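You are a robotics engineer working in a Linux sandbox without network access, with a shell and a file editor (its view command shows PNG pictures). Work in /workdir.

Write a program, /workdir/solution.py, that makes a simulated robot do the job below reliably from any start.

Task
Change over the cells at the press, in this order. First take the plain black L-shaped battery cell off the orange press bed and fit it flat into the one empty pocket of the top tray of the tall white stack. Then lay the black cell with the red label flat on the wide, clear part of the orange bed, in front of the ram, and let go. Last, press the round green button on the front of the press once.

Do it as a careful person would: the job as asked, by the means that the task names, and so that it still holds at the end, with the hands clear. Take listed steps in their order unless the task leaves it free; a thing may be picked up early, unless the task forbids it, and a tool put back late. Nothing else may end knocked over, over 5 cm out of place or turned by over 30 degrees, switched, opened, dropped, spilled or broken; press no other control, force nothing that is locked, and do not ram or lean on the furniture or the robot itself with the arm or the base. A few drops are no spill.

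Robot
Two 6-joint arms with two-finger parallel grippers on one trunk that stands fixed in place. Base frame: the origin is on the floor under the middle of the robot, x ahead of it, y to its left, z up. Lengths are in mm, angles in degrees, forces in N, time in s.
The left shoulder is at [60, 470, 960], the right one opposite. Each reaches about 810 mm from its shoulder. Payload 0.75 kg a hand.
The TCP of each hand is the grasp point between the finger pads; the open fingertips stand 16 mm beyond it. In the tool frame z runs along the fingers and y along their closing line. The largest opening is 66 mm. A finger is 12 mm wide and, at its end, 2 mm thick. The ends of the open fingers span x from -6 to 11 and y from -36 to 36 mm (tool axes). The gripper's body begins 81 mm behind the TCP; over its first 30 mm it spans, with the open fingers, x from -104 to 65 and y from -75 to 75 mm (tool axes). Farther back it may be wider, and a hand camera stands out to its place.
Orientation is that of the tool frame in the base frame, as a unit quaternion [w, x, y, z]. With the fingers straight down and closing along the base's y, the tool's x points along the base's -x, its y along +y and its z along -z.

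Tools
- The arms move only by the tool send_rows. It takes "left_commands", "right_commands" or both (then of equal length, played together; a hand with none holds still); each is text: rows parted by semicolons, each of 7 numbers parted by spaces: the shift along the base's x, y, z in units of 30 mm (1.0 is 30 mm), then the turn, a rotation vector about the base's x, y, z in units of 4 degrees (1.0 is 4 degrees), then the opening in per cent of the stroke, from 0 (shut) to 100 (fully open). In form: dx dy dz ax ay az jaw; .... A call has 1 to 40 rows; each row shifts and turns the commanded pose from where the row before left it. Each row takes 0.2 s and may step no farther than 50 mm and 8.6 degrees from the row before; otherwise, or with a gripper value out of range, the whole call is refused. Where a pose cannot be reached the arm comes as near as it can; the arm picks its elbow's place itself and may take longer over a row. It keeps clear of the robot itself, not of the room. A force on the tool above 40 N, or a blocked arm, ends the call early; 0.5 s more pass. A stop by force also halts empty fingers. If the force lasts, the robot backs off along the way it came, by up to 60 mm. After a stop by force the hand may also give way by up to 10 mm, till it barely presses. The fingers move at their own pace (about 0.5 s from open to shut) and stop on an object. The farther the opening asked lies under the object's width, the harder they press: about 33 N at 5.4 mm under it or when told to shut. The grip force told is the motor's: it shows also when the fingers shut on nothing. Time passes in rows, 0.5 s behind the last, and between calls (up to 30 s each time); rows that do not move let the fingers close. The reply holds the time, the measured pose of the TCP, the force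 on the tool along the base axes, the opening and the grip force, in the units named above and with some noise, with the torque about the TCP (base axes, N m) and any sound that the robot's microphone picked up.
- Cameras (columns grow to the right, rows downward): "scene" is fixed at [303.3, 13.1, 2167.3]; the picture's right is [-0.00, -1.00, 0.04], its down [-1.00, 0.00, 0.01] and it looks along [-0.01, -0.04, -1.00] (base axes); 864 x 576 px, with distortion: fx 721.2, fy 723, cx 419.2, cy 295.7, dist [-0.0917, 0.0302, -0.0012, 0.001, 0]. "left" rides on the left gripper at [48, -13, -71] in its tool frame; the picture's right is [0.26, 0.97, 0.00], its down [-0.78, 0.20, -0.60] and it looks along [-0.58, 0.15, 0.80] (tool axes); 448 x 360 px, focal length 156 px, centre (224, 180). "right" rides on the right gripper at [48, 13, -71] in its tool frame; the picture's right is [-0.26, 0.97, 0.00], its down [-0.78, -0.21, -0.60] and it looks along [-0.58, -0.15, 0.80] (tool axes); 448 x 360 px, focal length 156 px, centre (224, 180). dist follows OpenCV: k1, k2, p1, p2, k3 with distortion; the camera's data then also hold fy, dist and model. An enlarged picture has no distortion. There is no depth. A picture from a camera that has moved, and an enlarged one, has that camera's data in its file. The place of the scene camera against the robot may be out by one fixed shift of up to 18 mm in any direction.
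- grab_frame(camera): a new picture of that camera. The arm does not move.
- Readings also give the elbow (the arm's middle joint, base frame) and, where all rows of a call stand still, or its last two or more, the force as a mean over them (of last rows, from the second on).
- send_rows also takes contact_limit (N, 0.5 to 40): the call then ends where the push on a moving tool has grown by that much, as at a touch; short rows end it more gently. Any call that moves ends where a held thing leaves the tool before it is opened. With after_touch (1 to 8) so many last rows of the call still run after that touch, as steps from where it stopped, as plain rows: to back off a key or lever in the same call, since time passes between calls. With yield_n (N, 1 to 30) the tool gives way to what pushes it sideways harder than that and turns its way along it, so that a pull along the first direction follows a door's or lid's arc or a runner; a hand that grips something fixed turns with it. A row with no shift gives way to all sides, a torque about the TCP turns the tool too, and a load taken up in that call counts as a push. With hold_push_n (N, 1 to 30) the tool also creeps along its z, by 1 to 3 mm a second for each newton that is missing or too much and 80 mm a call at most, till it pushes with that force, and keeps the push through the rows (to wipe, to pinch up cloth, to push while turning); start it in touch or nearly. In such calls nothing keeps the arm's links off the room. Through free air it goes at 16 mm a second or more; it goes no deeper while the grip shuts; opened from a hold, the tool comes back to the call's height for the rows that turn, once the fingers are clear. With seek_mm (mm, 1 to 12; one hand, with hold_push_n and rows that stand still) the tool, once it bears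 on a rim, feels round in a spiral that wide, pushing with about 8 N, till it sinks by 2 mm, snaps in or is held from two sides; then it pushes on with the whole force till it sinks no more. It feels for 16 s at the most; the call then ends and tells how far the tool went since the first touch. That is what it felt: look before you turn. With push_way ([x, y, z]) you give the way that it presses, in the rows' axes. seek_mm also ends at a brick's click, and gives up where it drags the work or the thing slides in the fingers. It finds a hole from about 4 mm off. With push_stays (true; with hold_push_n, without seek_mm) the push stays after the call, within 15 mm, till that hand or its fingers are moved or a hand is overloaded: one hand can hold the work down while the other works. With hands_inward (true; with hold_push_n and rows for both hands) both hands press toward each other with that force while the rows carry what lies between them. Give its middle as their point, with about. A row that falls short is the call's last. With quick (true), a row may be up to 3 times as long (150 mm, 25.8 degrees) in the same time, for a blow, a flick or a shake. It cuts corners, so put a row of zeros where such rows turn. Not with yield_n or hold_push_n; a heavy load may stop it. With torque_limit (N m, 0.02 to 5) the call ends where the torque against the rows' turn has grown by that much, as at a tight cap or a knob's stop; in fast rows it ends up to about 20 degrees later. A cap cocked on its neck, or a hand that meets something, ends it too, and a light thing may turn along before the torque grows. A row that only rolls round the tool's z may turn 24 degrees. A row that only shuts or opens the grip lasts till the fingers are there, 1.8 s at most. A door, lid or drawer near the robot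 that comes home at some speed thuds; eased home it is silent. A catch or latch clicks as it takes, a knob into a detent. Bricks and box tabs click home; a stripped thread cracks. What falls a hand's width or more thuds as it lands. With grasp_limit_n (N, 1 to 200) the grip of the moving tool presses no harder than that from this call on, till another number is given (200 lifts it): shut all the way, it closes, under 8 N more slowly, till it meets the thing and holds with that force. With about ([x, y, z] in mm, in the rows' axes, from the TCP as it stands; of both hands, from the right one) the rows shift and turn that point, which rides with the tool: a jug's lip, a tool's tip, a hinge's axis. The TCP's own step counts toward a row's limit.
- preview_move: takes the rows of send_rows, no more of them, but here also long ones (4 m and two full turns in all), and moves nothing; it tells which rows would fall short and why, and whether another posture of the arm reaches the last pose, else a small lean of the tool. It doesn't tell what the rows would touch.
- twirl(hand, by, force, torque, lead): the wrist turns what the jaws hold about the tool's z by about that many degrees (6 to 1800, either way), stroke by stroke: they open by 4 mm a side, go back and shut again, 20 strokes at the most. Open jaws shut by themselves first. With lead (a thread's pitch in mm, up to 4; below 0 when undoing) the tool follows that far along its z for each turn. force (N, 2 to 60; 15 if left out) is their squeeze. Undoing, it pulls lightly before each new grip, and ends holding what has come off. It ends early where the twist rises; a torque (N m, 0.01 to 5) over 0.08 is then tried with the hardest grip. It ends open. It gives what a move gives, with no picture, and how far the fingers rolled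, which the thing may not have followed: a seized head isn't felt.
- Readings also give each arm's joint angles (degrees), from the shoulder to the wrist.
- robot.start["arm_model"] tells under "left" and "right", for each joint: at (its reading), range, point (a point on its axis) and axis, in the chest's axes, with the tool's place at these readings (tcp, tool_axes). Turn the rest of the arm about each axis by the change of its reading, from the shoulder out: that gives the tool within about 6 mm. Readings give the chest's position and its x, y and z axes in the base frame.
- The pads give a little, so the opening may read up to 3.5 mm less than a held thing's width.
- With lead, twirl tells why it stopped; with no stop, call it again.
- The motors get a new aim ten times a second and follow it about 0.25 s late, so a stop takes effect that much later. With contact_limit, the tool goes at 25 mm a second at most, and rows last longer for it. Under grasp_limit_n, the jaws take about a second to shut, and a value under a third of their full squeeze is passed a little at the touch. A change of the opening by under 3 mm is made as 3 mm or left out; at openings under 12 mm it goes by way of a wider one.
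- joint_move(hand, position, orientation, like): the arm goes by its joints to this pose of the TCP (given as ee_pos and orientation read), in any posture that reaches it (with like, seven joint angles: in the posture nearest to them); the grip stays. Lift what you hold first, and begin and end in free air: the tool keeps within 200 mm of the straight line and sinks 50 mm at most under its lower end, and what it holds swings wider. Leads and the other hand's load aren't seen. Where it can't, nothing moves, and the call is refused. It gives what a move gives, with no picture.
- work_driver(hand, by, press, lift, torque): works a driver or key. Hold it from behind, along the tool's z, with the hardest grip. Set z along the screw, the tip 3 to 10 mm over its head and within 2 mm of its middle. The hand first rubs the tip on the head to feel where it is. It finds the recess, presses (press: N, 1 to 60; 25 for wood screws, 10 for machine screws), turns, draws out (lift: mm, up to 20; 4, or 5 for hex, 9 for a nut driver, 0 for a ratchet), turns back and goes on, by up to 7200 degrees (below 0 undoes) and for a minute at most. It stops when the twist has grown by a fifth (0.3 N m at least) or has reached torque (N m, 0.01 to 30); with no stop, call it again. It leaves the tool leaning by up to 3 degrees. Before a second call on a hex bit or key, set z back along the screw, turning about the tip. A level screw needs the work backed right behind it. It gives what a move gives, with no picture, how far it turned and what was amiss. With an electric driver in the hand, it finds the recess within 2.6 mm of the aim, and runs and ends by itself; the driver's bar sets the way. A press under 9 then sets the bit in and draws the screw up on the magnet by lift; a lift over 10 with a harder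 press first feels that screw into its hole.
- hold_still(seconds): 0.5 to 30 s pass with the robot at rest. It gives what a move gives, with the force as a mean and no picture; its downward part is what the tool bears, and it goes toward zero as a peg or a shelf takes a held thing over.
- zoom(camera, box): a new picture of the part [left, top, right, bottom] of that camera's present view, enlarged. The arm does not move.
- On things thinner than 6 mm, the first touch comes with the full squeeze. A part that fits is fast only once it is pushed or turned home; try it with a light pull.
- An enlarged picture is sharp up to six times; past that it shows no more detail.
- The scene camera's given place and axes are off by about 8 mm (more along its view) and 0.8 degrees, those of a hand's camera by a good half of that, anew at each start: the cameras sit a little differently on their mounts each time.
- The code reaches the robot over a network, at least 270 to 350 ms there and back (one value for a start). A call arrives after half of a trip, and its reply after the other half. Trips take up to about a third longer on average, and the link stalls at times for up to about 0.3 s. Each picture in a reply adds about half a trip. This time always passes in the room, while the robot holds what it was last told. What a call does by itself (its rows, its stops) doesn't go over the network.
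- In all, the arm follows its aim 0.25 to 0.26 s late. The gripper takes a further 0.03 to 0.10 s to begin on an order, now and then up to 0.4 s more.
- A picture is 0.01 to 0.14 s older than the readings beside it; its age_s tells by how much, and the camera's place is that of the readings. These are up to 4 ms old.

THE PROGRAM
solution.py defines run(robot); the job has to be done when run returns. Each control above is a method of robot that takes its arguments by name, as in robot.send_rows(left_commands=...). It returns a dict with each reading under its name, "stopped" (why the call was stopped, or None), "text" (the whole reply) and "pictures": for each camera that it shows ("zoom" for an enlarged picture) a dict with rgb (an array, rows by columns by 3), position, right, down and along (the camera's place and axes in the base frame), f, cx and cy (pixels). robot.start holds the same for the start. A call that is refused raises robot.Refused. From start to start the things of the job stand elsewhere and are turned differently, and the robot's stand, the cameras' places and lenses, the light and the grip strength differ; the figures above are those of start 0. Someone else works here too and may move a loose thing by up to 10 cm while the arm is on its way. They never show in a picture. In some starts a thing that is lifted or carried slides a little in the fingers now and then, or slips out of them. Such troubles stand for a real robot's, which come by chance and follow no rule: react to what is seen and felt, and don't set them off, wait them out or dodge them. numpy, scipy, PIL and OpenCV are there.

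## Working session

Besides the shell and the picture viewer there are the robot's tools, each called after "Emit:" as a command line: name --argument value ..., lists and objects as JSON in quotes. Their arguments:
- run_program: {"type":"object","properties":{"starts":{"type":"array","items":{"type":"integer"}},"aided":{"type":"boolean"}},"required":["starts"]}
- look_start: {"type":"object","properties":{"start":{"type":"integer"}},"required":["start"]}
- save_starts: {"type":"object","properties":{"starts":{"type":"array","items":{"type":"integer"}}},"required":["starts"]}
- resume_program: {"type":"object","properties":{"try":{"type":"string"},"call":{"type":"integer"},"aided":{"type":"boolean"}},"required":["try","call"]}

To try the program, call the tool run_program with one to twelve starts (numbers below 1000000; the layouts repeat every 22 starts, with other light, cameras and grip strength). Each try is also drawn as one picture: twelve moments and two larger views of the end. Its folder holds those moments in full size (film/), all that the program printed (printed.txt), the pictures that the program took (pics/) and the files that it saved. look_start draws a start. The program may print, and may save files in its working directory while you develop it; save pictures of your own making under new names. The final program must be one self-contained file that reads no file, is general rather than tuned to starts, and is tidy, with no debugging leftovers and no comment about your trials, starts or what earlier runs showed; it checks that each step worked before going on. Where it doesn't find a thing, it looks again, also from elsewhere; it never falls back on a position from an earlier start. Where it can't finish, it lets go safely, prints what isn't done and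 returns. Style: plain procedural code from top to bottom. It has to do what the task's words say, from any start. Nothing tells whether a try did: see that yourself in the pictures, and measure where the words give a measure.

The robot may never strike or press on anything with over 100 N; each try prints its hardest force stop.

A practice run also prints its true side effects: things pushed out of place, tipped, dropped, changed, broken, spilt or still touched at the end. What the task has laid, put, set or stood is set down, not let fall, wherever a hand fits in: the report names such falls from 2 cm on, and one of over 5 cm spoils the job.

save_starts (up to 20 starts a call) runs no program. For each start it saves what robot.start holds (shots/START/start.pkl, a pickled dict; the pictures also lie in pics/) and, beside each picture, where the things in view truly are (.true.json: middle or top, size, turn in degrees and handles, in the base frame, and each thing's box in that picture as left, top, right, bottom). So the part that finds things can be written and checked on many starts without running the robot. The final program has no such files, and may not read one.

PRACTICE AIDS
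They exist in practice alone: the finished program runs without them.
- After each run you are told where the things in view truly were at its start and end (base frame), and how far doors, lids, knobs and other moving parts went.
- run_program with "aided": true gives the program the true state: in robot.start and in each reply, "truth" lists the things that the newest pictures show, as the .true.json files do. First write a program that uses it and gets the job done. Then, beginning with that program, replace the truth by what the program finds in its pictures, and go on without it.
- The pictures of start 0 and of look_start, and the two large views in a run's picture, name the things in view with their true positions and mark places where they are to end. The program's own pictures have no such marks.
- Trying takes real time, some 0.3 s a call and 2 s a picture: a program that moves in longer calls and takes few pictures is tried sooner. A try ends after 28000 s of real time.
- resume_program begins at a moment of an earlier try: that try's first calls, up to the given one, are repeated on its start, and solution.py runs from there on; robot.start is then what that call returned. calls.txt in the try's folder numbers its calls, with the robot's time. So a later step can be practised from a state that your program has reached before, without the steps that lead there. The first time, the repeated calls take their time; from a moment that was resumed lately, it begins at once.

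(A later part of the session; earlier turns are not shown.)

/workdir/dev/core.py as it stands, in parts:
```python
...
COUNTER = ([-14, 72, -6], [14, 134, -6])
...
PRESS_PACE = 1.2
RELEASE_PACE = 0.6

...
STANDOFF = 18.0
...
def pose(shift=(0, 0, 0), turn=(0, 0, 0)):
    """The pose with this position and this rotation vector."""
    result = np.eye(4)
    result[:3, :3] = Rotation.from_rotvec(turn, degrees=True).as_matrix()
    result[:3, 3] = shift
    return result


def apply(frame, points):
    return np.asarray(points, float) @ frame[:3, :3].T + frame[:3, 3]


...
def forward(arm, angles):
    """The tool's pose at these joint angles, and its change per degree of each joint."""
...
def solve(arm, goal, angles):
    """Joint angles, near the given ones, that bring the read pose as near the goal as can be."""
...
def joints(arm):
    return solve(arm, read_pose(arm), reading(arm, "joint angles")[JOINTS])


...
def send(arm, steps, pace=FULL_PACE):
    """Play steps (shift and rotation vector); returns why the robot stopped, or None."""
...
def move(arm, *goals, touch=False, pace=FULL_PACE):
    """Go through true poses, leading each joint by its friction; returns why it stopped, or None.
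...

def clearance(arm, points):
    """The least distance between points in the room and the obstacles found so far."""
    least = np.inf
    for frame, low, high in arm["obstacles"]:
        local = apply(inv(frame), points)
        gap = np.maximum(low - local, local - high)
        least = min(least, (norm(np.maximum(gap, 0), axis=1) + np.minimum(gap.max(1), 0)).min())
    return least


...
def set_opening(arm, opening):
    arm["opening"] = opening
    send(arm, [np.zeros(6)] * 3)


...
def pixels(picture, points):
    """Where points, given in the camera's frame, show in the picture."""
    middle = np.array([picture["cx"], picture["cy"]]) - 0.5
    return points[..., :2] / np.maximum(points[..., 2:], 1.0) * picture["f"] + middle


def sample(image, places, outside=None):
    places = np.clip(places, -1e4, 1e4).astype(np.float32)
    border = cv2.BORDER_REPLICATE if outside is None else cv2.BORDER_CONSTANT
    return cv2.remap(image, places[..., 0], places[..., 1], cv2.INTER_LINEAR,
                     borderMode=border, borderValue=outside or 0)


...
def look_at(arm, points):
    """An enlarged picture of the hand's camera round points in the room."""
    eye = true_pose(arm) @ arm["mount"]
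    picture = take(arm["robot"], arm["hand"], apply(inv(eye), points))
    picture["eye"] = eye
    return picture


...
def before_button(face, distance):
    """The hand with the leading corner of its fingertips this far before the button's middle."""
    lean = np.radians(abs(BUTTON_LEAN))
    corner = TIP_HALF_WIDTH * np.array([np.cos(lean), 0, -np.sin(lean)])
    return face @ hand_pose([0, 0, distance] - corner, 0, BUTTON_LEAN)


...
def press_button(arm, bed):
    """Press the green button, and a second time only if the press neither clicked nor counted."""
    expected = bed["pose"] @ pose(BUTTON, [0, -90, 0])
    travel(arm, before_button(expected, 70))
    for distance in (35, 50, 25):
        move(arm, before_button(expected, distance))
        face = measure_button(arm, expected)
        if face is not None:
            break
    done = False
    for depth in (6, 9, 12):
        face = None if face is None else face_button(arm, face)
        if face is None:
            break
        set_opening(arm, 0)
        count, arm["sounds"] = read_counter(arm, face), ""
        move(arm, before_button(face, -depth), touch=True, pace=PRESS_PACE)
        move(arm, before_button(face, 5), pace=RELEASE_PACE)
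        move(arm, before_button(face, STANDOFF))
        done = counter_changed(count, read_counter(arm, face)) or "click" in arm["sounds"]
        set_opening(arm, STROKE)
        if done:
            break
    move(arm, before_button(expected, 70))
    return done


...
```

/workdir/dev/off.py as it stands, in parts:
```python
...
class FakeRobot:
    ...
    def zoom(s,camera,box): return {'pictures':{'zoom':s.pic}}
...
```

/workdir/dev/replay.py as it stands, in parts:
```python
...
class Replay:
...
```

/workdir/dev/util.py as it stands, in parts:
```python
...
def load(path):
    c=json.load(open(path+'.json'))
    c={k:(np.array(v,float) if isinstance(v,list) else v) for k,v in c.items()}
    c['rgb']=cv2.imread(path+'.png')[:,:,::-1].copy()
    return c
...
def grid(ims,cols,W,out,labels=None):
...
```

Emit:
resume_program --try "037_start56" --call 79

```text
start 56: the program ran to its end; ended at 270 s after 68 calls; force stops 0; side effects: none; picture: runs/042_start56/film.png
truly, at the start (base frame, mm): battery cell middle [424.0, 54.0, 877.0], turned 12.0 degrees; top tray middle right pocket top [429.0, 251.0, 860.0], turned -89.0 degrees; red-flagged battery cell middle [390.0, -290.0, 762.0], turned -90.0 degrees; orange press bed top [425.0, 48.0, 875.0], turned -90.0 degrees; green press button middle [368.0, -60.0, 836.0], slid to -0.0 (shut 0.0, open 3.0); battery cell middle [330.0, 249.0, 862.0], turned -89.0 degrees; cell tabs middle [368.0, 219.0, 863.0], turned to 12.7 degrees (shut 0.0, open 20.0); cell tabs middle [447.0, 96.0, 878.0], turned to 18.0 degrees (shut 0.0, open 20.0); press ram middle [529.0, 0.0, 931.0], slid to 0.0 (shut 0.0, open 10.0); press power switch middle [348.0, -70.0, 789.0], turned to 22.0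 degrees (shut -22.0, open 22.0); cell tabs middle [427.0, -321.0, 762.0], turned to -0.0 degrees (shut 0.0, open 20.0); battery cell middle [327.0, 372.0, 862.0], turned -89.0 degrees; cell tray middle [426.0, 313.0, 861.0], turned -89.0 degrees; cell tray middle [426.0, 313.0, 852.0], turned -89.0 degrees; cell tray middle [426.0, 313.0, 842.0], turned -89.0 degrees; cell tray middle [426.0, 313.0, 833.0], turned -89.0 degrees
truly, at the end (base frame, mm): battery cell middle [429.0, 252.0, 862.0], turned -89.0 degrees; top tray middle right pocket top [430.0, 251.0, 860.0], turned -89.0 degrees; red-flagged battery cell middle [428.0, 45.0, 877.0], turned -90.0 degrees; orange press bed top [425.0, 48.0, 875.0], turned -90.0 degrees; green press button middle [368.0, -60.0, 836.0], slid to -0.0 (shut 0.0, open 3.0); press power switch middle [348.0, -70.0, 789.0], turned to 22.0 degrees (shut -22.0, open 22.0); counter reset button middle [371.0, -8.0, 836.0], slid to -0.0 (shut 0.0, open 2.0); cell tabs middle [465.0, 13.0, 876.0], turned to -0.2 degrees (shut 0.0, open 20.0); press ram middle [529.0, 0.0, 931.0], slid to 0.0 (shut 0.0, open 10.0); cell tabs middle [368.0, 219.0, 863.0], turned to 12.7 degrees (shut 0.0, open 20.0); battery cell middle [327.0, 373.0, 862.0], turned -89.0 degrees; battery cell middle [426.0, 375.0, 862.0], turned -89.0 degrees; battery cell middle [330.0, 249.0, 862.0], turned -89.0 degrees; cell tabs middle [364.0, 343.0, 863.0], turned to 17.4 degrees (shut 0.0, open 20.0); cell tabs middle [466.0, 222.0, 863.0], turned to 17.1 degrees (shut 0.0, open 20.0); cell tabs middle [463.0, 345.0, 863.0], turned to 17.4 degrees (shut 0.0, open 20.0)
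truly, parts that move: green press button slides from 0 (shut) to 3 (open) mm: -0 at the start, -0 to 3 on the way, -0 at the end; cell tabs turns from 0 (shut) to 20 (open) degrees: 12.7 at the start, 12.7 to 12.7 on the way, 12.7 at the end; cell tabs turns from 0 (shut) to 20 (open) degrees: 18 at the start, 18 to 18 on the way, 18 at the end; press ram slides from 0 (shut) to 10 (open) mm: 0 at the start, 0 to 0 on the way, 0 at the end; press power switch turns from -22 (shut) to 22 (open) degrees: 22 at the start, 22 to 22 on the way, 22 at the end; cell tabs turns from 0 (shut) to 20 (open) degrees: -0 at the start, -0 to -0 on the way, -0 at the end; counter reset button slides from 0 (shut) to 2 (open) mm: -0 at the start, -0 to -0 on the way, -0 at the end; cell tabs turns from 0 (shut) to 20 (open) degrees: -0.2 at the start, -0.2 to -0.2 on the way, -0.2 at the end
```

```bash
cd /workdir; cat > dev/t33.py <<'E'
from util import *
import sys,pickle
S,out=pickle.load(open(sorted(glob.glob(f'runs/{sys.argv[1]}_*'))[0]+'/shots.pkl','rb'))
print('; '.join('%s F%s%s'%(p,f,' CLICK'*c) for p,f,c in out))
grid([np.ascontiguousarray(s[60:330,:]) for t,s in S],9,140,'v/a.png',[t for t,s in S])
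E
python3 dev/t33.py 042
```

```text
[350.3, -44.3, 847.9] F-7.2; [350.2, -44.3, 847.8] F-5.1; [350.2, -44.2, 847.8] F-4.7; [350.1, -44.2, 847.7] F-4.7; [349.9, -44.2, 847.6] F-2.4; [349.1, -44.2, 847.3] F-0.3; [348.3, -44.4, 847.2] F-0.5; [347.8, -44.4, 847.0] F0.6; [347.4, -44.5, 846.8] F0.5; [347.1, -44.9, 846.7] F2.3; [346.9, -45.7, 846.3] F2.9; [346.6, -46.2, 845.9] F2.5; [345.3, -46.0, 845.9] F2.4; [345.1, -46.2, 845.8] F1.7; [343.5, -46.2, 845.2] F3.0; [343.0, -46.7, 844.7] F4.0; [342.1, -46.7, 844.4] F1.9; [342.0, -46.8, 844.4] F0.5; [342.1, -46.8, 844.4] F-1.3; [343.7, -47.5, 844.7] F-2.9; [345.0, -47.9, 844.6] F-2.7; [345.8, -48.0, 844.8] F-1.6; [346.3, -48.3, 844.8] F-3.5; [346.8, -48.2, 844.9] F-4.7; [347.2, -47.7, 844.9] F-5.1; [347.7, -47.8, 844.9] F-6.5; [348.1, -47.7, 844.9] F-6.2; [349.0, -47.6, 845.0] F-6.9 CLICK; [349.5, -47.5, 845.0] F-6.4; [350.2, -47.5, 844.8] F-7.6; [350.3, -47.5, 844.7] F-7.4; [350.3, -47.3, 844.6] F-9.7
```

View /workdir/v/a.png

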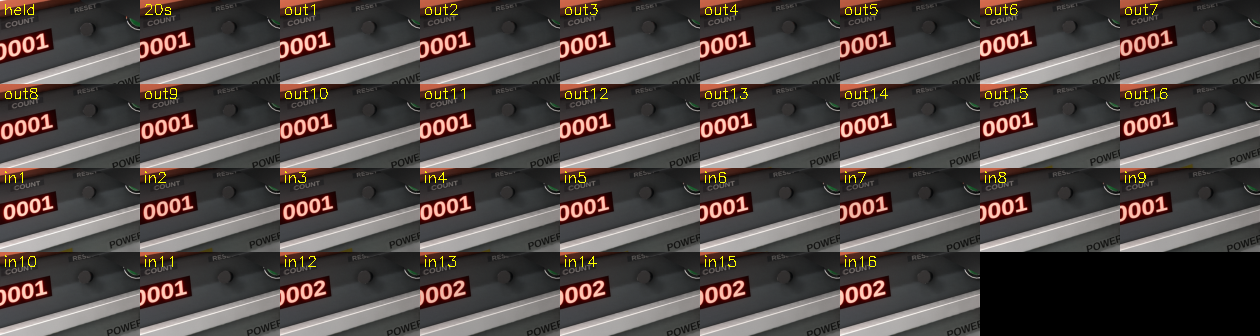

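```bash
cd /workdir; cat > solution.py <<'E'
import numpy as np, cv2, pickle
def run(robot):
    S=[]; out=[]
    def shot(tag):
        p = robot.zoom(camera='right', box=[224, 40, 448, 220])['pictures']['zoom']['rgb']
        S.append((tag,p[::-1, ::-1].copy()))
    def go(d):
        return robot.send_rows(right_commands=';'.join(['%f 0 0 0 0 0 0'%(d/30/2)]*2))
    bottom=robot.start['right_ee_pos'][0]
    for back in (0.8,1.1,1.4,1.7,2.0,2.3,2.6,2.9,3.2,1.4,1.7,2.0):
        total=0
        for k in range(60):
            r=go(-0.3 if total>2 else -1); total+=0.3 if total>2 else 1
            if r['right_ee_pos'][0]<=bottom-back: break
        x=r['right_ee_pos'][0]; at=None
        for k in range(int(total/0.5)+1):
            r=go(total/(int(total/0.5)+1))
            if 'click' in r['text']: at=round(bottom-r['right_ee_pos'][0],1)
        out.append(('back %.1f'%(bottom-x),'%s end %.1f'%(at,bottom-r['right_ee_pos'][0]),at is not None)); shot('%.1f'%(bottom-x))
    go(-30)
    pickle.dump((S,out),open('shots.pkl','wb'))
E
```

```text
(no output)
```

Emit:
resume_program --try "037_start56" --call 79

```text
start 56: the program ran to its end; ended at 893 s after 565 calls; force stops 0; side effects: none; picture: runs/043_start56/film.png
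truly, at the start (base frame, mm): battery cell middle [424.0, 54.0, 877.0], turned 12.0 degrees; top tray middle right pocket top [429.0, 251.0, 860.0], turned -89.0 degrees; red-flagged battery cell middle [390.0, -290.0, 762.0], turned -90.0 degrees; orange press bed top [425.0, 48.0, 875.0], turned -90.0 degrees; green press button middle [368.0, -60.0, 836.0], slid to -0.0 (shut 0.0, open 3.0); battery cell middle [330.0, 249.0, 862.0], turned -89.0 degrees; cell tabs middle [368.0, 219.0, 863.0], turned to 12.7 degrees (shut 0.0, open 20.0); cell tabs middle [447.0, 96.0, 878.0], turned to 18.0 degrees (shut 0.0, open 20.0); press ram middle [529.0, 0.0, 931.0], slid to 0.0 (shut 0.0, open 10.0); press power switch middle [348.0, -70.0, 789.0], turned to 22.0 degrees (shut -22.0, open 22.0); cell tabs middle [427.0, -321.0, 762.0], turned to -0.0 degrees (shut 0.0, open 20.0); battery cell middle [327.0, 372.0, 862.0], turned -89.0 degrees; cell tray middle [426.0, 313.0, 861.0], turned -89.0 degrees; cell tray middle [426.0, 313.0, 852.0], turned -89.0 degrees; cell tray middle [426.0, 313.0, 842.0], turned -89.0 degrees; cell tray middle [426.0, 313.0, 833.0], turned -89.0 degrees
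truly, at the end (base frame, mm): battery cell middle [429.0, 252.0, 862.0], turned -89.0 degrees; top tray middle right pocket top [430.0, 251.0, 860.0], turned -89.0 degrees; red-flagged battery cell middle [428.0, 45.0, 877.0], turned -90.0 degrees; orange press bed top [425.0, 48.0, 875.0], turned -90.0 degrees; green press button middle [368.0, -60.0, 836.0], slid to -0.0 (shut 0.0, open 3.0); press power switch middle [348.0, -70.0, 789.0], turned to 22.0 degrees (shut -22.0, open 22.0); counter reset button middle [371.0, -8.0, 836.0], slid to -0.0 (shut 0.0, open 2.0); cell tabs middle [465.0, 13.0, 876.0], turned to -0.2 degrees (shut 0.0, open 20.0); press ram middle [529.0, 0.0, 931.0], slid to 0.0 (shut 0.0, open 10.0); cell tabs middle [368.0, 219.0, 863.0], turned to 12.7 degrees (shut 0.0, open 20.0); battery cell middle [327.0, 373.0, 862.0], turned -89.0 degrees; battery cell middle [426.0, 375.0, 862.0], turned -89.0 degrees; battery cell middle [330.0, 249.0, 862.0], turned -89.0 degrees; cell tabs middle [364.0, 343.0, 863.0], turned to 17.4 degrees (shut 0.0, open 20.0); cell tabs middle [466.0, 222.0, 863.0], turned to 17.1 degrees (shut 0.0, open 20.0); cell tabs middle [463.0, 345.0, 863.0], turned to 17.4 degrees (shut 0.0, open 20.0)
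truly, parts that move: green press button slides from 0 (shut) to 3 (open) mm: -0 at the start, -0 to 3 on the way, -0 at the end; cell tabs turns from 0 (shut) to 20 (open) degrees: 12.7 at the start, 12.7 to 12.7 on the way, 12.7 at the end; cell tabs turns from 0 (shut) to 20 (open) degrees: 18 at the start, 18 to 18 on the way, 18 at the end; press ram slides from 0 (shut) to 10 (open) mm: 0 at the start, 0 to 10 on the way, 0 at the end; press power switch turns from -22 (shut) to 22 (open) degrees: 22 at the start, 22 to 22 on the way, 22 at the end; cell tabs turns from 0 (shut) to 20 (open) degrees: -0 at the start, -0 to -0 on the way, -0 at the end; counter reset button slides from 0 (shut) to 2 (open) mm: -0 at the start, -0 to -0 on the way, -0 at the end; cell tabs turns from 0 (shut) to 20 (open) degrees: -0.2 at the start, -0.2 to -0.2 on the way, -0.2 at the end
```

```bash
cd /workdir; python3 dev/t33.py 043
```

```text
back 1.0 FNone end 0.1; back 1.3 FNone end 0.0; back 1.5 FNone end 0.0; back 1.8 FNone end 0.2; back 2.0 FNone end 0.2; back 2.5 F1.4 end -0.1 CLICK; back 2.7 F1.2 end -0.2 CLICK; back 2.9 F1.3 end -0.2 CLICK; back 3.2 F1.0 end -0.3 CLICK; back 1.5 FNone end -0.4; back 1.7 FNone end -0.4; back 2.0 FNone end -0.3
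```

View /workdir/v/a.png

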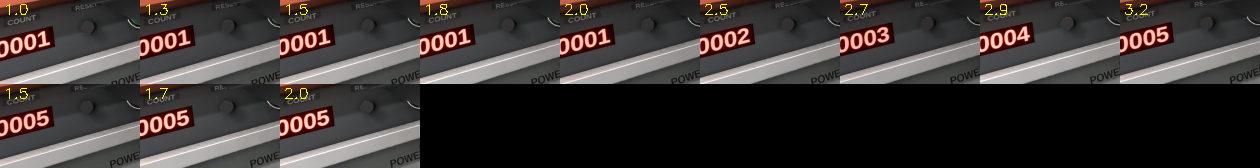

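```bash
cd /workdir; python3 - <<'E'
def sub(f,a,b):
    s=open(f).read(); assert s.count(a)==1,(f,a,s.count(a)); open(f,'w').write(s.replace(a,b))
sub('src/20_arm.py','''def clearance(arm, points):''','''def back_off(arm, shift):
    """Draw the hand back slowly and straight. A lead for friction would make it waver."""
    aim = pose(shift) @ forward(arm, joints(arm) + arm["lead"])[0]
    stopped = send(arm, [np.append(shift, [0, 0, 0])], RELEASE_PACE)
    arm["lead"] = np.zeros(6) if stopped else solve(arm, aim, joints(arm)) - joints(arm)


def clearance(arm, points):''')
sub('src/60_button.py','''        move(arm, before_button(face, 5), pace=RELEASE_PACE)
''','''        back_off(arm, (STANDOFF + depth) * face[:3, 2])
''')
sub('src/10_head.py','RELEASE_PACE = 0.6','RELEASE_PACE = 0.8')
E
python3 dev/build.py
cat > dev/t34.py <<'E'
import sys; sys.path.insert(0,'dev')
from replay import *
G={'__name__':'s'}; exec(open('dev/core.py').read(),G)
for run in ('040_start62','040_start66','040_start69'):
    s,log=pickle.load(open(f'runs/{run}/log.pkl','rb'))
    i=[k for k,(n,a,o) in enumerate(log) if 'click' in o['text']][-1]
    R=Replay(run); arm=G['make_arm'](R,'right',[]); arm['reply']=log[i][2]
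    q=G['joints'](arm); f,J=G['forward'](arm,q)
    tipJ=J[:3]+np.cross(np.radians(J[3:].T),f[:3,:3]@G['TIP']).T
    dq=np.linalg.solve(J,[-1,0,0,0,0,0])
    print(run,'deg/mm',dq.round(3),'x share',(tipJ[0]*dq).round(2),'x of a full lead flip',(tipJ[0]*np.sign(dq)*2*G['FRICTION_LEAD']).round(1))
E
python3 dev/t34.py
cat > dev/x10.py <<'E'
_SHOTS = []
def _shot(arm, f, tag):
    low, high = COUNTER
    x, y = np.meshgrid(np.arange(low[0], high[0], 0.5), np.arange(low[1], high[1] + 10, 0.5), indexing="ij")
    points = apply(f, np.dstack([x, y, 0 * x + low[2]]))
    picture = look_at(arm, points.reshape(-1, 3))
    _SHOTS.append((tag, sample(picture["rgb"], pixels(picture, apply(inv(picture["eye"]), points)))[::-1, ::-1].copy()))
def transfer(*a): return True
_old_face_button = face_button
def face_button(arm, face):
    face = _old_face_button(arm, face)
    rng = np.random.default_rng(int(face[1, 3] * 1000) % 1000)
    set_opening(arm, 0)
    silent = late = 0
    for k in range(60):
        f = face @ pose([*rng.uniform(-3, 3, 2), rng.uniform(-1.5, 1.5)])
        goals = [before_button(f, 35), before_button(f, STANDOFF)]
        if k % 2: goals.insert(1, before_button(f @ pose([*rng.uniform(-3, 3, 2), 0]), STANDOFF + rng.uniform(-3, 3)))
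        move(arm, *goals)
        arm['sounds'] = ''
        move(arm, before_button(f, -6), touch=True, pace=PRESS_PACE)
        silent += 'click' not in arm['sounds']
        arm['sounds'] = ''
        back_off(arm, (STANDOFF + 6) * f[:3, 2])
        move(arm, before_button(f, STANDOFF))
        late += 'click' in arm['sounds']
        if k % 10 == 9: _shot(arm, face, '-%d +%d' % (silent, late)); silent = late = 0
    _pk.dump(_SHOTS, open('shots.pkl', 'wb'))
    return None
E
python3 dev/build.py dev/wrap.py dev/x10.py; cat dev/strip4.py
```

```text
040_start62 deg/mm [ 0.134 -0.031  0.07   0.077  0.078  0.054] x share [-0.95  0.02 -0.11 -0.07  0.11  0.  ] x of a full lead flip [-2.4  1.4 -1.3 -0.2  0.5  0. ]
040_start66 deg/mm [ 0.149 -0.032  0.073  0.097  0.078  0.052] x share [-0.91  0.02 -0.14 -0.09  0.12 -0.  ] x of a full lead flip [-2.1  1.5 -1.6 -0.2  0.6 -0. ]
040_start69 deg/mm [ 0.131 -0.034  0.073  0.066  0.076  0.064] x share [-0.92  0.02 -0.12 -0.08  0.1   0.  ] x of a full lead flip [-2.4  1.4 -1.4 -0.2  0.5  0. ]
import sys; sys.path.insert(0,'dev')
from util import *
ims=[];lab=[]
for d in sorted(glob.glob(f'runs/{sys.argv[1]}_*')):
    S=pickle.load(open(d+'/shots.pkl','rb')); print(d,len(S))
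    for t,a in S: ims.append(np.vstack([np.zeros((24,104,3),np.uint8),a[4:-4,20:]])); lab.append(t)
grid(ims,len(S),72,'v/a.png',lab)
```

Emit:
run_program --starts '[47,56,21,11,62,69,66,53,57,60,64,72]' --aided true

```text
start 47: the program ran to its end; ended at 1119 s after 275 calls; force stops 0; side effects: none; picture: runs/044_start47/film.png
truly, at the start (base frame, mm): battery cell middle [422.0, 44.0, 877.0], turned -15.0 degrees; top tray middle right pocket top [429.0, 251.0, 860.0], turned -89.0 degrees; red-flagged battery cell middle [390.0, -290.0, 762.0], turned -90.0 degrees; orange press bed top [425.0, 48.0, 875.0], turned -90.0 degrees; green press button middle [368.0, -60.0, 836.0], slid to -0.0 (shut 0.0, open 3.0); battery cell middle [330.0, 249.0, 862.0], turned -89.0 degrees; cell tabs middle [368.0, 219.0, 863.0], turned to 12.7 degrees (shut 0.0, open 20.0); press ram middle [529.0, 0.0, 931.0], slid to 0.0 (shut 0.0, open 10.0); press power switch middle [348.0, -70.0, 789.0], turned to 22.0 degrees (shut -22.0, open 22.0); cell tabs middle [461.0, 72.0, 878.0], turned to 18.0 degrees (shut 0.0, open 20.0); cell tabs middle [427.0, -321.0, 762.0], turned to -0.0 degrees (shut 0.0, open 20.0); caliper thumb wheel middle [439.0, -384.0, 766.0], turned to 38.2 degrees (shut 0.0, open 360.0); digital caliper middle [393.0, -390.0, 763.0], turned -167.0 degrees; cell tabs middle [364.0, 343.0, 863.0], turned to 17.4 degrees (shut 0.0, open 20.0); caliper slider middle [483.0, -386.0, 769.0], slid to 4.0 (shut 0.0, open 190.0); cell tray middle [426.0, 313.0, 861.0], turned -89.0 degrees
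truly, at the end (base frame, mm): battery cell middle [420.0, 74.0, 877.0], turned -13.0 degrees; top tray middle right pocket top [429.0, 251.0, 860.0], turned -89.0 degrees; red-flagged battery cell middle [390.0, -290.0, 762.0], turned -90.0 degrees; orange press bed top [425.0, 48.0, 875.0], turned -90.0 degrees; green press button middle [368.0, -60.0, 836.0], slid to -0.0 (shut 0.0, open 3.0); battery cell middle [327.0, 372.0, 862.0], turned -89.0 degrees; battery cell middle [426.0, 375.0, 862.0], turned -88.0 degrees; cell tabs middle [364.0, 343.0, 863.0], turned to 17.4 degrees (shut 0.0, open 20.0); cell tabs middle [463.0, 345.0, 863.0], turned to 17.4 degrees (shut 0.0, open 20.0); battery cell middle [525.0, 377.0, 862.0], turned -89.0 degrees; cell tray middle [426.0, 313.0, 861.0], turned -89.0 degrees; cell tray middle [426.0, 313.0, 852.0], turned -89.0 degrees; cell tray middle [426.0, 313.0, 842.0], turned -89.0 degrees; digital caliper middle [393.0, -390.0, 763.0], turned -167.0 degrees; cell tray middle [426.0, 313.0, 833.0], turned -89.0 degrees; cell tray middle [426.0, 313.0, 823.0], turned -89.0 degrees
truly, parts that move: green press button slides from 0 (shut) to 3 (open) mm: -0 at the start, -0 to 3 on the way, -0 at the end; cell tabs turns from 0 (shut) to 20 (open) degrees: 12.7 at the start, 12.7 to 12.7 on the way, 12.7 at the end; press ram slides from 0 (shut) to 10 (open) mm: 0 at the start, 0 to 0 on the way, 0 at the end; press power switch turns from -22 (shut) to 22 (open) degrees: 22 at the start, 22 to 22 on the way, 22 at the end; cell tabs turns from 0 (shut) to 20 (open) degrees: 18 at the start, 18 to 18 on the way, 18 at the end; cell tabs turns from 0 (shut) to 20 (open) degrees: -0 at the start, -0 to -0 on the way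, -0 at the end; caliper thumb wheel turns from 0 (shut) to 360 (open) degrees: 38.2 at the start, 38.2 to 38.2 on the way, 38.2 at the end; cell tabs turns from 0 (shut) to 20 (open) degrees: 17.4 at the start, 17.4 to 17.4 on the way, 17.4 at the end
Not done: the green button, as it was not found or the press did not answer to it.

start 56: the program ran to its end; ended at 1128 s after 276 calls; force stops 0; side effects: none; picture: runs/044_start56/film.png
truly, at the start (base frame, mm): battery cell middle [424.0, 54.0, 877.0], turned 12.0 degrees; top tray middle right pocket top [429.0, 251.0, 860.0], turned -89.0 degrees; red-flagged battery cell middle [390.0, -290.0, 762.0], turned -90.0 degrees; orange press bed top [425.0, 48.0, 875.0], turned -90.0 degrees; green press button middle [368.0, -60.0, 836.0], slid to -0.0 (shut 0.0, open 3.0); battery cell middle [330.0, 249.0, 862.0], turned -89.0 degrees; cell tabs middle [368.0, 219.0, 863.0], turned to 12.7 degrees (shut 0.0, open 20.0); cell tabs middle [447.0, 96.0, 878.0], turned to 18.0 degrees (shut 0.0, open 20.0); press ram middle [529.0, 0.0, 931.0], slid to 0.0 (shut 0.0, open 10.0); press power switch middle [348.0, -70.0, 789.0], turned to 22.0 degrees (shut -22.0, open 22.0); cell tabs middle [427.0, -321.0, 762.0], turned to -0.0 degrees (shut 0.0, open 20.0); battery cell middle [327.0, 372.0, 862.0], turned -89.0 degrees; cell tray middle [426.0, 313.0, 861.0], turned -89.0 degrees; cell tray middle [426.0, 313.0, 852.0], turned -89.0 degrees; cell tray middle [426.0, 313.0, 842.0], turned -89.0 degrees; cell tray middle [426.0, 313.0, 833.0], turned -89.0 degrees
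truly, at the end (base frame, mm): battery cell middle [424.0, 54.0, 877.0], turned 12.0 degrees; top tray middle right pocket top [429.0, 251.0, 860.0], turned -89.0 degrees; red-flagged battery cell middle [390.0, -290.0, 762.0], turned -90.0 degrees; orange press bed top [425.0, 48.0, 875.0], turned -90.0 degrees; green press button middle [368.0, -60.0, 836.0], slid to -0.0 (shut 0.0, open 3.0); battery cell middle [327.0, 372.0, 862.0], turned -89.0 degrees; battery cell middle [426.0, 375.0, 862.0], turned -88.0 degrees; cell tabs middle [364.0, 343.0, 863.0], turned to 17.4 degrees (shut 0.0, open 20.0); cell tabs middle [463.0, 345.0, 863.0], turned to 17.4 degrees (shut 0.0, open 20.0); cell tray middle [426.0, 313.0, 861.0], turned -89.0 degrees; battery cell middle [525.0, 377.0, 862.0], turned -89.0 degrees; cell tray middle [426.0, 313.0, 852.0], turned -89.0 degrees; digital caliper middle [393.0, -390.0, 763.0], turned -167.0 degrees; cell tray middle [426.0, 313.0, 842.0], turned -89.0 degrees; cell tray middle [426.0, 313.0, 833.0], turned -89.0 degrees; caliper thumb wheel middle [439.0, -384.0, 766.0], turned to 38.2 degrees (shut 0.0, open 360.0)
truly, parts that move: green press button slides from 0 (shut) to 3 (open) mm: -0 at the start, -0 to 3 on the way, -0 at the end; cell tabs turns from 0 (shut) to 20 (open) degrees: 12.7 at the start, 12.7 to 12.7 on the way, 12.7 at the end; cell tabs turns from 0 (shut) to 20 (open) degrees: 18 at the start, 18 to 18 on the way, 18 at the end; press ram slides from 0 (shut) to 10 (open) mm: 0 at the start, 0 to 0 on the way, 0 at the end; press power switch turns from -22 (shut) to 22 (open) degrees: 22 at the start, 22 to 22 on the way, 22 at the end; cell tabs turns from 0 (shut) to 20 (open) degrees: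 -0 at the start, -0 to -0 on the way, -0 at the end; cell tabs turns from 0 (shut) to 20 (open) degrees: 17.4 at the start, 17.4 to 17.4 on the way, 17.4 at the end; caliper thumb wheel turns from 0 (shut) to 360 (open) degrees: 38.2 at the start, 38.2 to 38.2 on the way, 38.2 at the end
Not done: the green button, as it was not found or the press did not answer to it.

start 21: the program ran to its end; ended at 1122 s after 270 calls; force stops 0; side effects: none; picture: runs/044_start21/film.png
truly, at the start (base frame, mm): battery cell middle [431.0, 41.0, 877.0], turned -159.0 degrees; top tray middle right pocket top [429.0, 251.0, 860.0], turned -89.0 degrees; red-flagged battery cell middle [390.0, -290.0, 762.0], turned -90.0 degrees; orange press bed top [425.0, 48.0, 875.0], turned -90.0 degrees; green press button middle [368.0, -60.0, 836.0], slid to -0.0 (shut 0.0, open 3.0); battery cell middle [330.0, 249.0, 862.0], turned -89.0 degrees; cell tabs middle [368.0, 219.0, 863.0], turned to 12.7 degrees (shut 0.0, open 20.0); cell tabs middle [416.0, -5.0, 878.0], turned to 18.0 degrees (shut 0.0, open 20.0); press power switch middle [348.0, -70.0, 789.0], turned to 22.0 degrees (shut -22.0, open 22.0); press ram middle [529.0, 0.0, 931.0], slid to 0.0 (shut 0.0, open 10.0); cell tabs middle [364.0, 343.0, 863.0], turned to 17.4 degrees (shut 0.0, open 20.0); battery cell middle [327.0, 373.0, 862.0], turned -88.0 degrees; cell tray middle [426.0, 313.0, 861.0], turned -89.0 degrees; cell tray middle [426.0, 313.0, 852.0], turned -89.0 degrees; cell tray middle [426.0, 313.0, 842.0], turned -89.0 degrees; cell tray middle [426.0, 313.0, 833.0], turned -89.0 degrees
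truly, at the end (base frame, mm): battery cell middle [431.0, 41.0, 877.0], turned -159.0 degrees; top tray middle right pocket top [429.0, 251.0, 860.0], turned -89.0 degrees; red-flagged battery cell middle [390.0, -290.0, 762.0], turned -90.0 degrees; orange press bed top [425.0, 48.0, 875.0], turned -90.0 degrees; green press button middle [368.0, -60.0, 836.0], slid to -0.0 (shut 0.0, open 3.0); battery cell middle [327.0, 373.0, 862.0], turned -88.0 degrees; battery cell middle [425.0, 375.0, 862.0], turned -88.0 degrees; cell tabs middle [364.0, 343.0, 863.0], turned to 17.4 degrees (shut 0.0, open 20.0); cell tabs middle [463.0, 345.0, 863.0], turned to 17.4 degrees (shut 0.0, open 20.0); cell tray middle [426.0, 313.0, 861.0], turned -89.0 degrees; digital caliper middle [393.0, -389.0, 763.0], turned -167.0 degrees; battery cell middle [524.0, 377.0, 862.0], turned -89.0 degrees; cell tray middle [426.0, 313.0, 852.0], turned -89.0 degrees; cell tray middle [426.0, 313.0, 842.0], turned -89.0 degrees; caliper thumb wheel middle [439.0, -384.0, 766.0], turned to 38.2 degrees (shut 0.0, open 360.0); cell tray middle [426.0, 313.0, 833.0], turned -89.0 degrees
truly, parts that move: green press button slides from 0 (shut) to 3 (open) mm: -0 at the start, -0 to 3 on the way, -0 at the end; cell tabs turns from 0 (shut) to 20 (open) degrees: 12.7 at the start, 12.7 to 12.7 on the way, 12.7 at the end; cell tabs turns from 0 (shut) to 20 (open) degrees: 18 at the start, 18 to 18 on the way, 18 at the end; press power switch turns from -22 (shut) to 22 (open) degrees: 22 at the start, 22 to 22 on the way, 22 at the end; press ram slides from 0 (shut) to 10 (open) mm: 0 at the start, 0 to 0 on the way, 0 at the end; cell tabs turns from 0 (shut) to 20 (open) degrees: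 17.4 at the start, 17.4 to 17.4 on the way, 17.4 at the end; cell tabs turns from 0 (shut) to 20 (open) degrees: 17.4 at the start, 17.4 to 17.4 on the way, 17.4 at the end; caliper thumb wheel turns from 0 (shut) to 360 (open) degrees: 38.2 at the start, 38.2 to 38.2 on the way, 38.2 at the end
Not done: the green button, as it was not found or the press did not answer to it.

start 11: the program ran to its end; ended at 1136 s after 271 calls; force stops 0; side effects: none; picture: runs/044_start11/film.png
truly, at the start (base frame, mm): battery cell middle [415.0, 53.0, 877.0], turned -115.0 degrees; red-flagged battery cell middle [390.0, -290.0, 762.0], turned -90.0 degrees; orange press bed top [425.0, 48.0, 875.0], turned -90.0 degrees; green press button middle [368.0, -60.0, 836.0], slid to -0.0 (shut 0.0, open 3.0); cell tabs middle [436.0, 9.0, 878.0], turned to 18.0 degrees (shut 0.0, open 20.0); cell tabs middle [368.0, 219.0, 863.0], turned to 12.7 degrees (shut 0.0, open 20.0); battery cell middle [330.0, 249.0, 862.0], turned -89.0 degrees; press ram middle [529.0, 0.0, 931.0], slid to 0.0 (shut 0.0, open 10.0); press power switch middle [348.0, -70.0, 789.0], turned to 22.0 degrees (shut -22.0, open 22.0); battery cell middle [528.0, 253.0, 862.0], turned -89.0 degrees; cell tray middle [426.0, 313.0, 861.0], turned -89.0 degrees; cell tray middle [426.0, 313.0, 852.0], turned -89.0 degrees; cell tabs middle [364.0, 343.0, 863.0], turned to 17.4 degrees (shut 0.0, open 20.0); cell tray middle [426.0, 313.0, 842.0], turned -89.0 degrees; cell tray middle [426.0, 313.0, 833.0], turned -89.0 degrees; cell tray middle [426.0, 313.0, 823.0], turned -89.0 degrees
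truly, at the end (base frame, mm): battery cell middle [415.0, 53.0, 877.0], turned -115.0 degrees; top tray middle right pocket top [429.0, 251.0, 860.0], turned -89.0 degrees; red-flagged battery cell middle [390.0, -290.0, 762.0], turned -90.0 degrees; orange press bed top [425.0, 48.0, 875.0], turned -90.0 degrees; green press button middle [368.0, -60.0, 836.0], slid to -0.0 (shut 0.0, open 3.0); battery cell middle [327.0, 372.0, 862.0], turned -89.0 degrees; battery cell middle [426.0, 375.0, 862.0], turned -88.0 degrees; cell tabs middle [364.0, 343.0, 863.0], turned to 17.4 degrees (shut 0.0, open 20.0); cell tabs middle [463.0, 345.0, 863.0], turned to 17.4 degrees (shut 0.0, open 20.0); battery cell middle [525.0, 377.0, 862.0], turned -89.0 degrees; cell tray middle [426.0, 313.0, 861.0], turned -89.0 degrees; cell tray middle [426.0, 313.0, 852.0], turned -89.0 degrees; cell tray middle [426.0, 313.0, 842.0], turned -89.0 degrees; cell tray middle [426.0, 313.0, 833.0], turned -89.0 degrees; cell tray middle [426.0, 313.0, 823.0], turned -89.0 degrees; cell tabs middle [562.0, 347.0, 863.0], turned to 17.4 degrees (shut 0.0, open 20.0)
truly, parts that move: green press button slides from 0 (shut) to 3 (open) mm: -0 at the start, -0 to 3 on the way, -0 at the end; cell tabs turns from 0 (shut) to 20 (open) degrees: 18 at the start, 18 to 18 on the way, 18 at the end; cell tabs turns from 0 (shut) to 20 (open) degrees: 12.7 at the start, 12.7 to 12.7 on the way, 12.7 at the end; press ram slides from 0 (shut) to 10 (open) mm: 0 at the start, 0 to 0 on the way, 0 at the end; press power switch turns from -22 (shut) to 22 (open) degrees: 22 at the start, 22 to 22 on the way, 22 at the end; cell tabs turns from 0 (shut) to 20 (open) degrees: 17.4 at the start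, 17.4 to 17.4 on the way, 17.4 at the end; cell tabs turns from 0 (shut) to 20 (open) degrees: 17.4 at the start, 17.4 to 17.4 on the way, 17.4 at the end; cell tabs turns from 0 (shut) to 20 (open) degrees: 17.4 at the start, 17.4 to 17.4 on the way, 17.4 at the end
Not done: the green button, as it was not found or the press did not answer to it.

start 62: the program ran to its end; ended at 1113 s after 271 calls; force stops 0; side effects: none; picture: runs/044_start62/film.png
truly, at the start (base frame, mm): battery cell middle [410.0, 39.0, 877.0], turned -115.0 degrees; top tray middle right pocket top [429.0, 251.0, 860.0], turned -89.0 degrees; red-flagged battery cell middle [390.0, -290.0, 762.0], turned -90.0 degrees; orange press bed top [425.0, 48.0, 875.0], turned -90.0 degrees; green press button middle [368.0, -60.0, 836.0], slid to -0.0 (shut 0.0, open 3.0); battery cell middle [330.0, 249.0, 862.0], turned -89.0 degrees; cell tabs middle [368.0, 219.0, 863.0], turned to 12.7 degrees (shut 0.0, open 20.0); cell tabs middle [431.0, -5.0, 878.0], turned to 18.0 degrees (shut 0.0, open 20.0); press power switch middle [348.0, -70.0, 789.0], turned to 22.0 degrees (shut -22.0, open 22.0); press ram middle [529.0, 0.0, 931.0], slid to 0.0 (shut 0.0, open 10.0); cell tabs middle [364.0, 343.0, 863.0], turned to 17.4 degrees (shut 0.0, open 20.0); battery cell middle [327.0, 372.0, 862.0], turned -89.0 degrees; cell tray middle [426.0, 313.0, 861.0], turned -89.0 degrees; cell tray middle [426.0, 313.0, 852.0], turned -89.0 degrees; cell tabs middle [427.0, -321.0, 762.0], turned to -0.0 degrees (shut 0.0, open 20.0); cell tray middle [426.0, 313.0, 842.0], turned -89.0 degrees
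truly, at the end (base frame, mm): battery cell middle [410.0, 39.0, 877.0], turned -115.0 degrees; top tray middle right pocket top [429.0, 251.0, 860.0], turned -89.0 degrees; red-flagged battery cell middle [390.0, -290.0, 762.0], turned -90.0 degrees; orange press bed top [425.0, 48.0, 875.0], turned -90.0 degrees; green press button middle [368.0, -60.0, 836.0], slid to -0.0 (shut 0.0, open 3.0); battery cell middle [327.0, 372.0, 862.0], turned -89.0 degrees; battery cell middle [426.0, 375.0, 862.0], turned -88.0 degrees; cell tabs middle [364.0, 343.0, 863.0], turned to 17.4 degrees (shut 0.0, open 20.0); cell tabs middle [463.0, 345.0, 863.0], turned to 17.4 degrees (shut 0.0, open 20.0); battery cell middle [525.0, 377.0, 862.0], turned -89.0 degrees; cell tray middle [426.0, 313.0, 861.0], turned -89.0 degrees; cell tray middle [426.0, 313.0, 852.0], turned -89.0 degrees; cell tray middle [426.0, 313.0, 842.0], turned -89.0 degrees; cell tray middle [426.0, 313.0, 833.0], turned -89.0 degrees; digital caliper middle [393.0, -390.0, 763.0], turned -167.0 degrees; cell tray middle [426.0, 313.0, 823.0], turned -89.0 degrees
truly, parts that move: green press button slides from 0 (shut) to 3 (open) mm: -0 at the start, -0 to 3 on the way, -0 at the end; cell tabs turns from 0 (shut) to 20 (open) degrees: 12.7 at the start, 12.7 to 12.7 on the way, 12.7 at the end; cell tabs turns from 0 (shut) to 20 (open) degrees: 18 at the start, 18 to 18 on the way, 18 at the end; press power switch turns from -22 (shut) to 22 (open) degrees: 22 at the start, 22 to 22 on the way, 22 at the end; press ram slides from 0 (shut) to 10 (open) mm: 0 at the start, 0 to 10 on the way, 0 at the end; cell tabs turns from 0 (shut) to 20 (open) degrees: 17.4 at the start, 17.4 to 17.4 on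 the way, 17.4 at the end; cell tabs turns from 0 (shut) to 20 (open) degrees: -0 at the start, -0 to -0 on the way, -0 at the end; cell tabs turns from 0 (shut) to 20 (open) degrees: 17.4 at the start, 17.4 to 17.4 on the way, 17.4 at the end
Not done: the green button, as it was not found or the press did not answer to it.

start 69: the program ran to its end; ended at 1113 s after 269 calls; force stops 0; side effects: none; picture: runs/044_start69/film.png
truly, at the start (base frame, mm): battery cell middle [422.0, 44.0, 877.0], turned -15.0 degrees; top tray middle right pocket top [429.0, 251.0, 860.0], turned -89.0 degrees; red-flagged battery cell middle [390.0, -290.0, 762.0], turned -90.0 degrees; orange press bed top [425.0, 48.0, 875.0], turned -90.0 degrees; green press button middle [368.0, -60.0, 836.0], slid to -0.0 (shut 0.0, open 3.0); cell tabs middle [368.0, 219.0, 863.0], turned to 12.7 degrees (shut 0.0, open 20.0); battery cell middle [330.0, 249.0, 862.0], turned -89.0 degrees; cell tabs middle [461.0, 72.0, 878.0], turned to 18.0 degrees (shut 0.0, open 20.0); counter reset button middle [371.0, -8.0, 836.0], slid to -0.0 (shut 0.0, open 2.0); press ram middle [529.0, 0.0, 931.0], slid to 0.0 (shut 0.0, open 10.0); cell tray middle [426.0, 313.0, 861.0], turned -89.0 degrees; cell tabs middle [364.0, 343.0, 863.0], turned to 17.4 degrees (shut 0.0, open 20.0); cell tray middle [426.0, 313.0, 852.0], turned -89.0 degrees; battery cell middle [528.0, 253.0, 862.0], turned -89.0 degrees; cell tray middle [426.0, 313.0, 842.0], turned -89.0 degrees; battery cell middle [327.0, 372.0, 862.0], turned -89.0 degrees
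truly, at the end (base frame, mm): battery cell middle [422.0, 44.0, 877.0], turned -15.0 degrees; top tray middle right pocket top [429.0, 251.0, 860.0], turned -89.0 degrees; red-flagged battery cell middle [390.0, -290.0, 762.0], turned -90.0 degrees; orange press bed top [425.0, 48.0, 875.0], turned -90.0 degrees; green press button middle [368.0, -60.0, 836.0], slid to -0.0 (shut 0.0, open 3.0); battery cell middle [327.0, 372.0, 862.0], turned -89.0 degrees; battery cell middle [426.0, 375.0, 862.0], turned -88.0 degrees; cell tabs middle [364.0, 343.0, 863.0], turned to 17.4 degrees (shut 0.0, open 20.0); cell tabs middle [463.0, 345.0, 863.0], turned to 17.4 degrees (shut 0.0, open 20.0); battery cell middle [525.0, 377.0, 862.0], turned -89.0 degrees; cell tray middle [426.0, 313.0, 861.0], turned -89.0 degrees; cell tray middle [426.0, 313.0, 852.0], turned -89.0 degrees; cell tray middle [426.0, 313.0, 842.0], turned -89.0 degrees; digital caliper middle [393.0, -390.0, 763.0], turned -167.0 degrees; cell tray middle [426.0, 313.0, 833.0], turned -89.0 degrees; cell tray middle [426.0, 313.0, 823.0], turned -89.0 degrees
truly, parts that move: green press button slides from 0 (shut) to 3 (open) mm: -0 at the start, -0 to 3 on the way, -0 at the end; cell tabs turns from 0 (shut) to 20 (open) degrees: 12.7 at the start, 12.7 to 12.7 on the way, 12.7 at the end; cell tabs turns from 0 (shut) to 20 (open) degrees: 18 at the start, 18 to 18 on the way, 18 at the end; counter reset button slides from 0 (shut) to 2 (open) mm: -0 at the start, -0 to -0 on the way, -0 at the end; press ram slides from 0 (shut) to 10 (open) mm: 0 at the start, 0 to 3.7 on the way, 0 at the end; cell tabs turns from 0 (shut) to 20 (open) degrees: 17.4 at the start, 17.4 to 17.4 on the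 way, 17.4 at the end; cell tabs turns from 0 (shut) to 20 (open) degrees: 17.4 at the start, 17.4 to 17.4 on the way, 17.4 at the end; press power switch turns from -22 (shut) to 22 (open) degrees: 22 at the start, 22 to 22 on the way, 22 at the end
Not done: the green button, as it was not found or the press did not answer to it.

start 66: the program ran to its end; ended at 1131 s after 269 calls; force stops 0; side effects: none; picture: runs/044_start66/film.png
truly, at the start (base frame, mm): battery cell middle [430.0, 11.0, 877.0], turned -44.0 degrees; top tray middle right pocket top [429.0, 201.0, 860.0], turned -89.0 degrees; red-flagged battery cell middle [390.0, -340.0, 762.0], turned -90.0 degrees; orange press bed top [425.0, -2.0, 875.0], turned -90.0 degrees; green press button middle [368.0, -110.0, 836.0], slid to -0.0 (shut 0.0, open 3.0); cell tabs middle [368.0, 169.0, 863.0], turned to 12.7 degrees (shut 0.0, open 20.0); battery cell middle [330.0, 199.0, 862.0], turned -89.0 degrees; cell tabs middle [478.0, 16.0, 878.0], turned to 18.0 degrees (shut 0.0, open 20.0); press ram middle [529.0, -50.0, 931.0], slid to 0.0 (shut 0.0, open 10.0); cell tray middle [426.0, 263.0, 861.0], turned -89.0 degrees; cell tabs middle [364.0, 293.0, 863.0], turned to 17.4 degrees (shut 0.0, open 20.0); cell tray middle [426.0, 263.0, 852.0], turned -89.0 degrees; battery cell middle [528.0, 203.0, 862.0], turned -89.0 degrees; cell tray middle [426.0, 263.0, 842.0], turned -89.0 degrees; cell tray middle [426.0, 263.0, 833.0], turned -89.0 degrees; battery cell middle [327.0, 322.0, 862.0], turned -89.0 degrees
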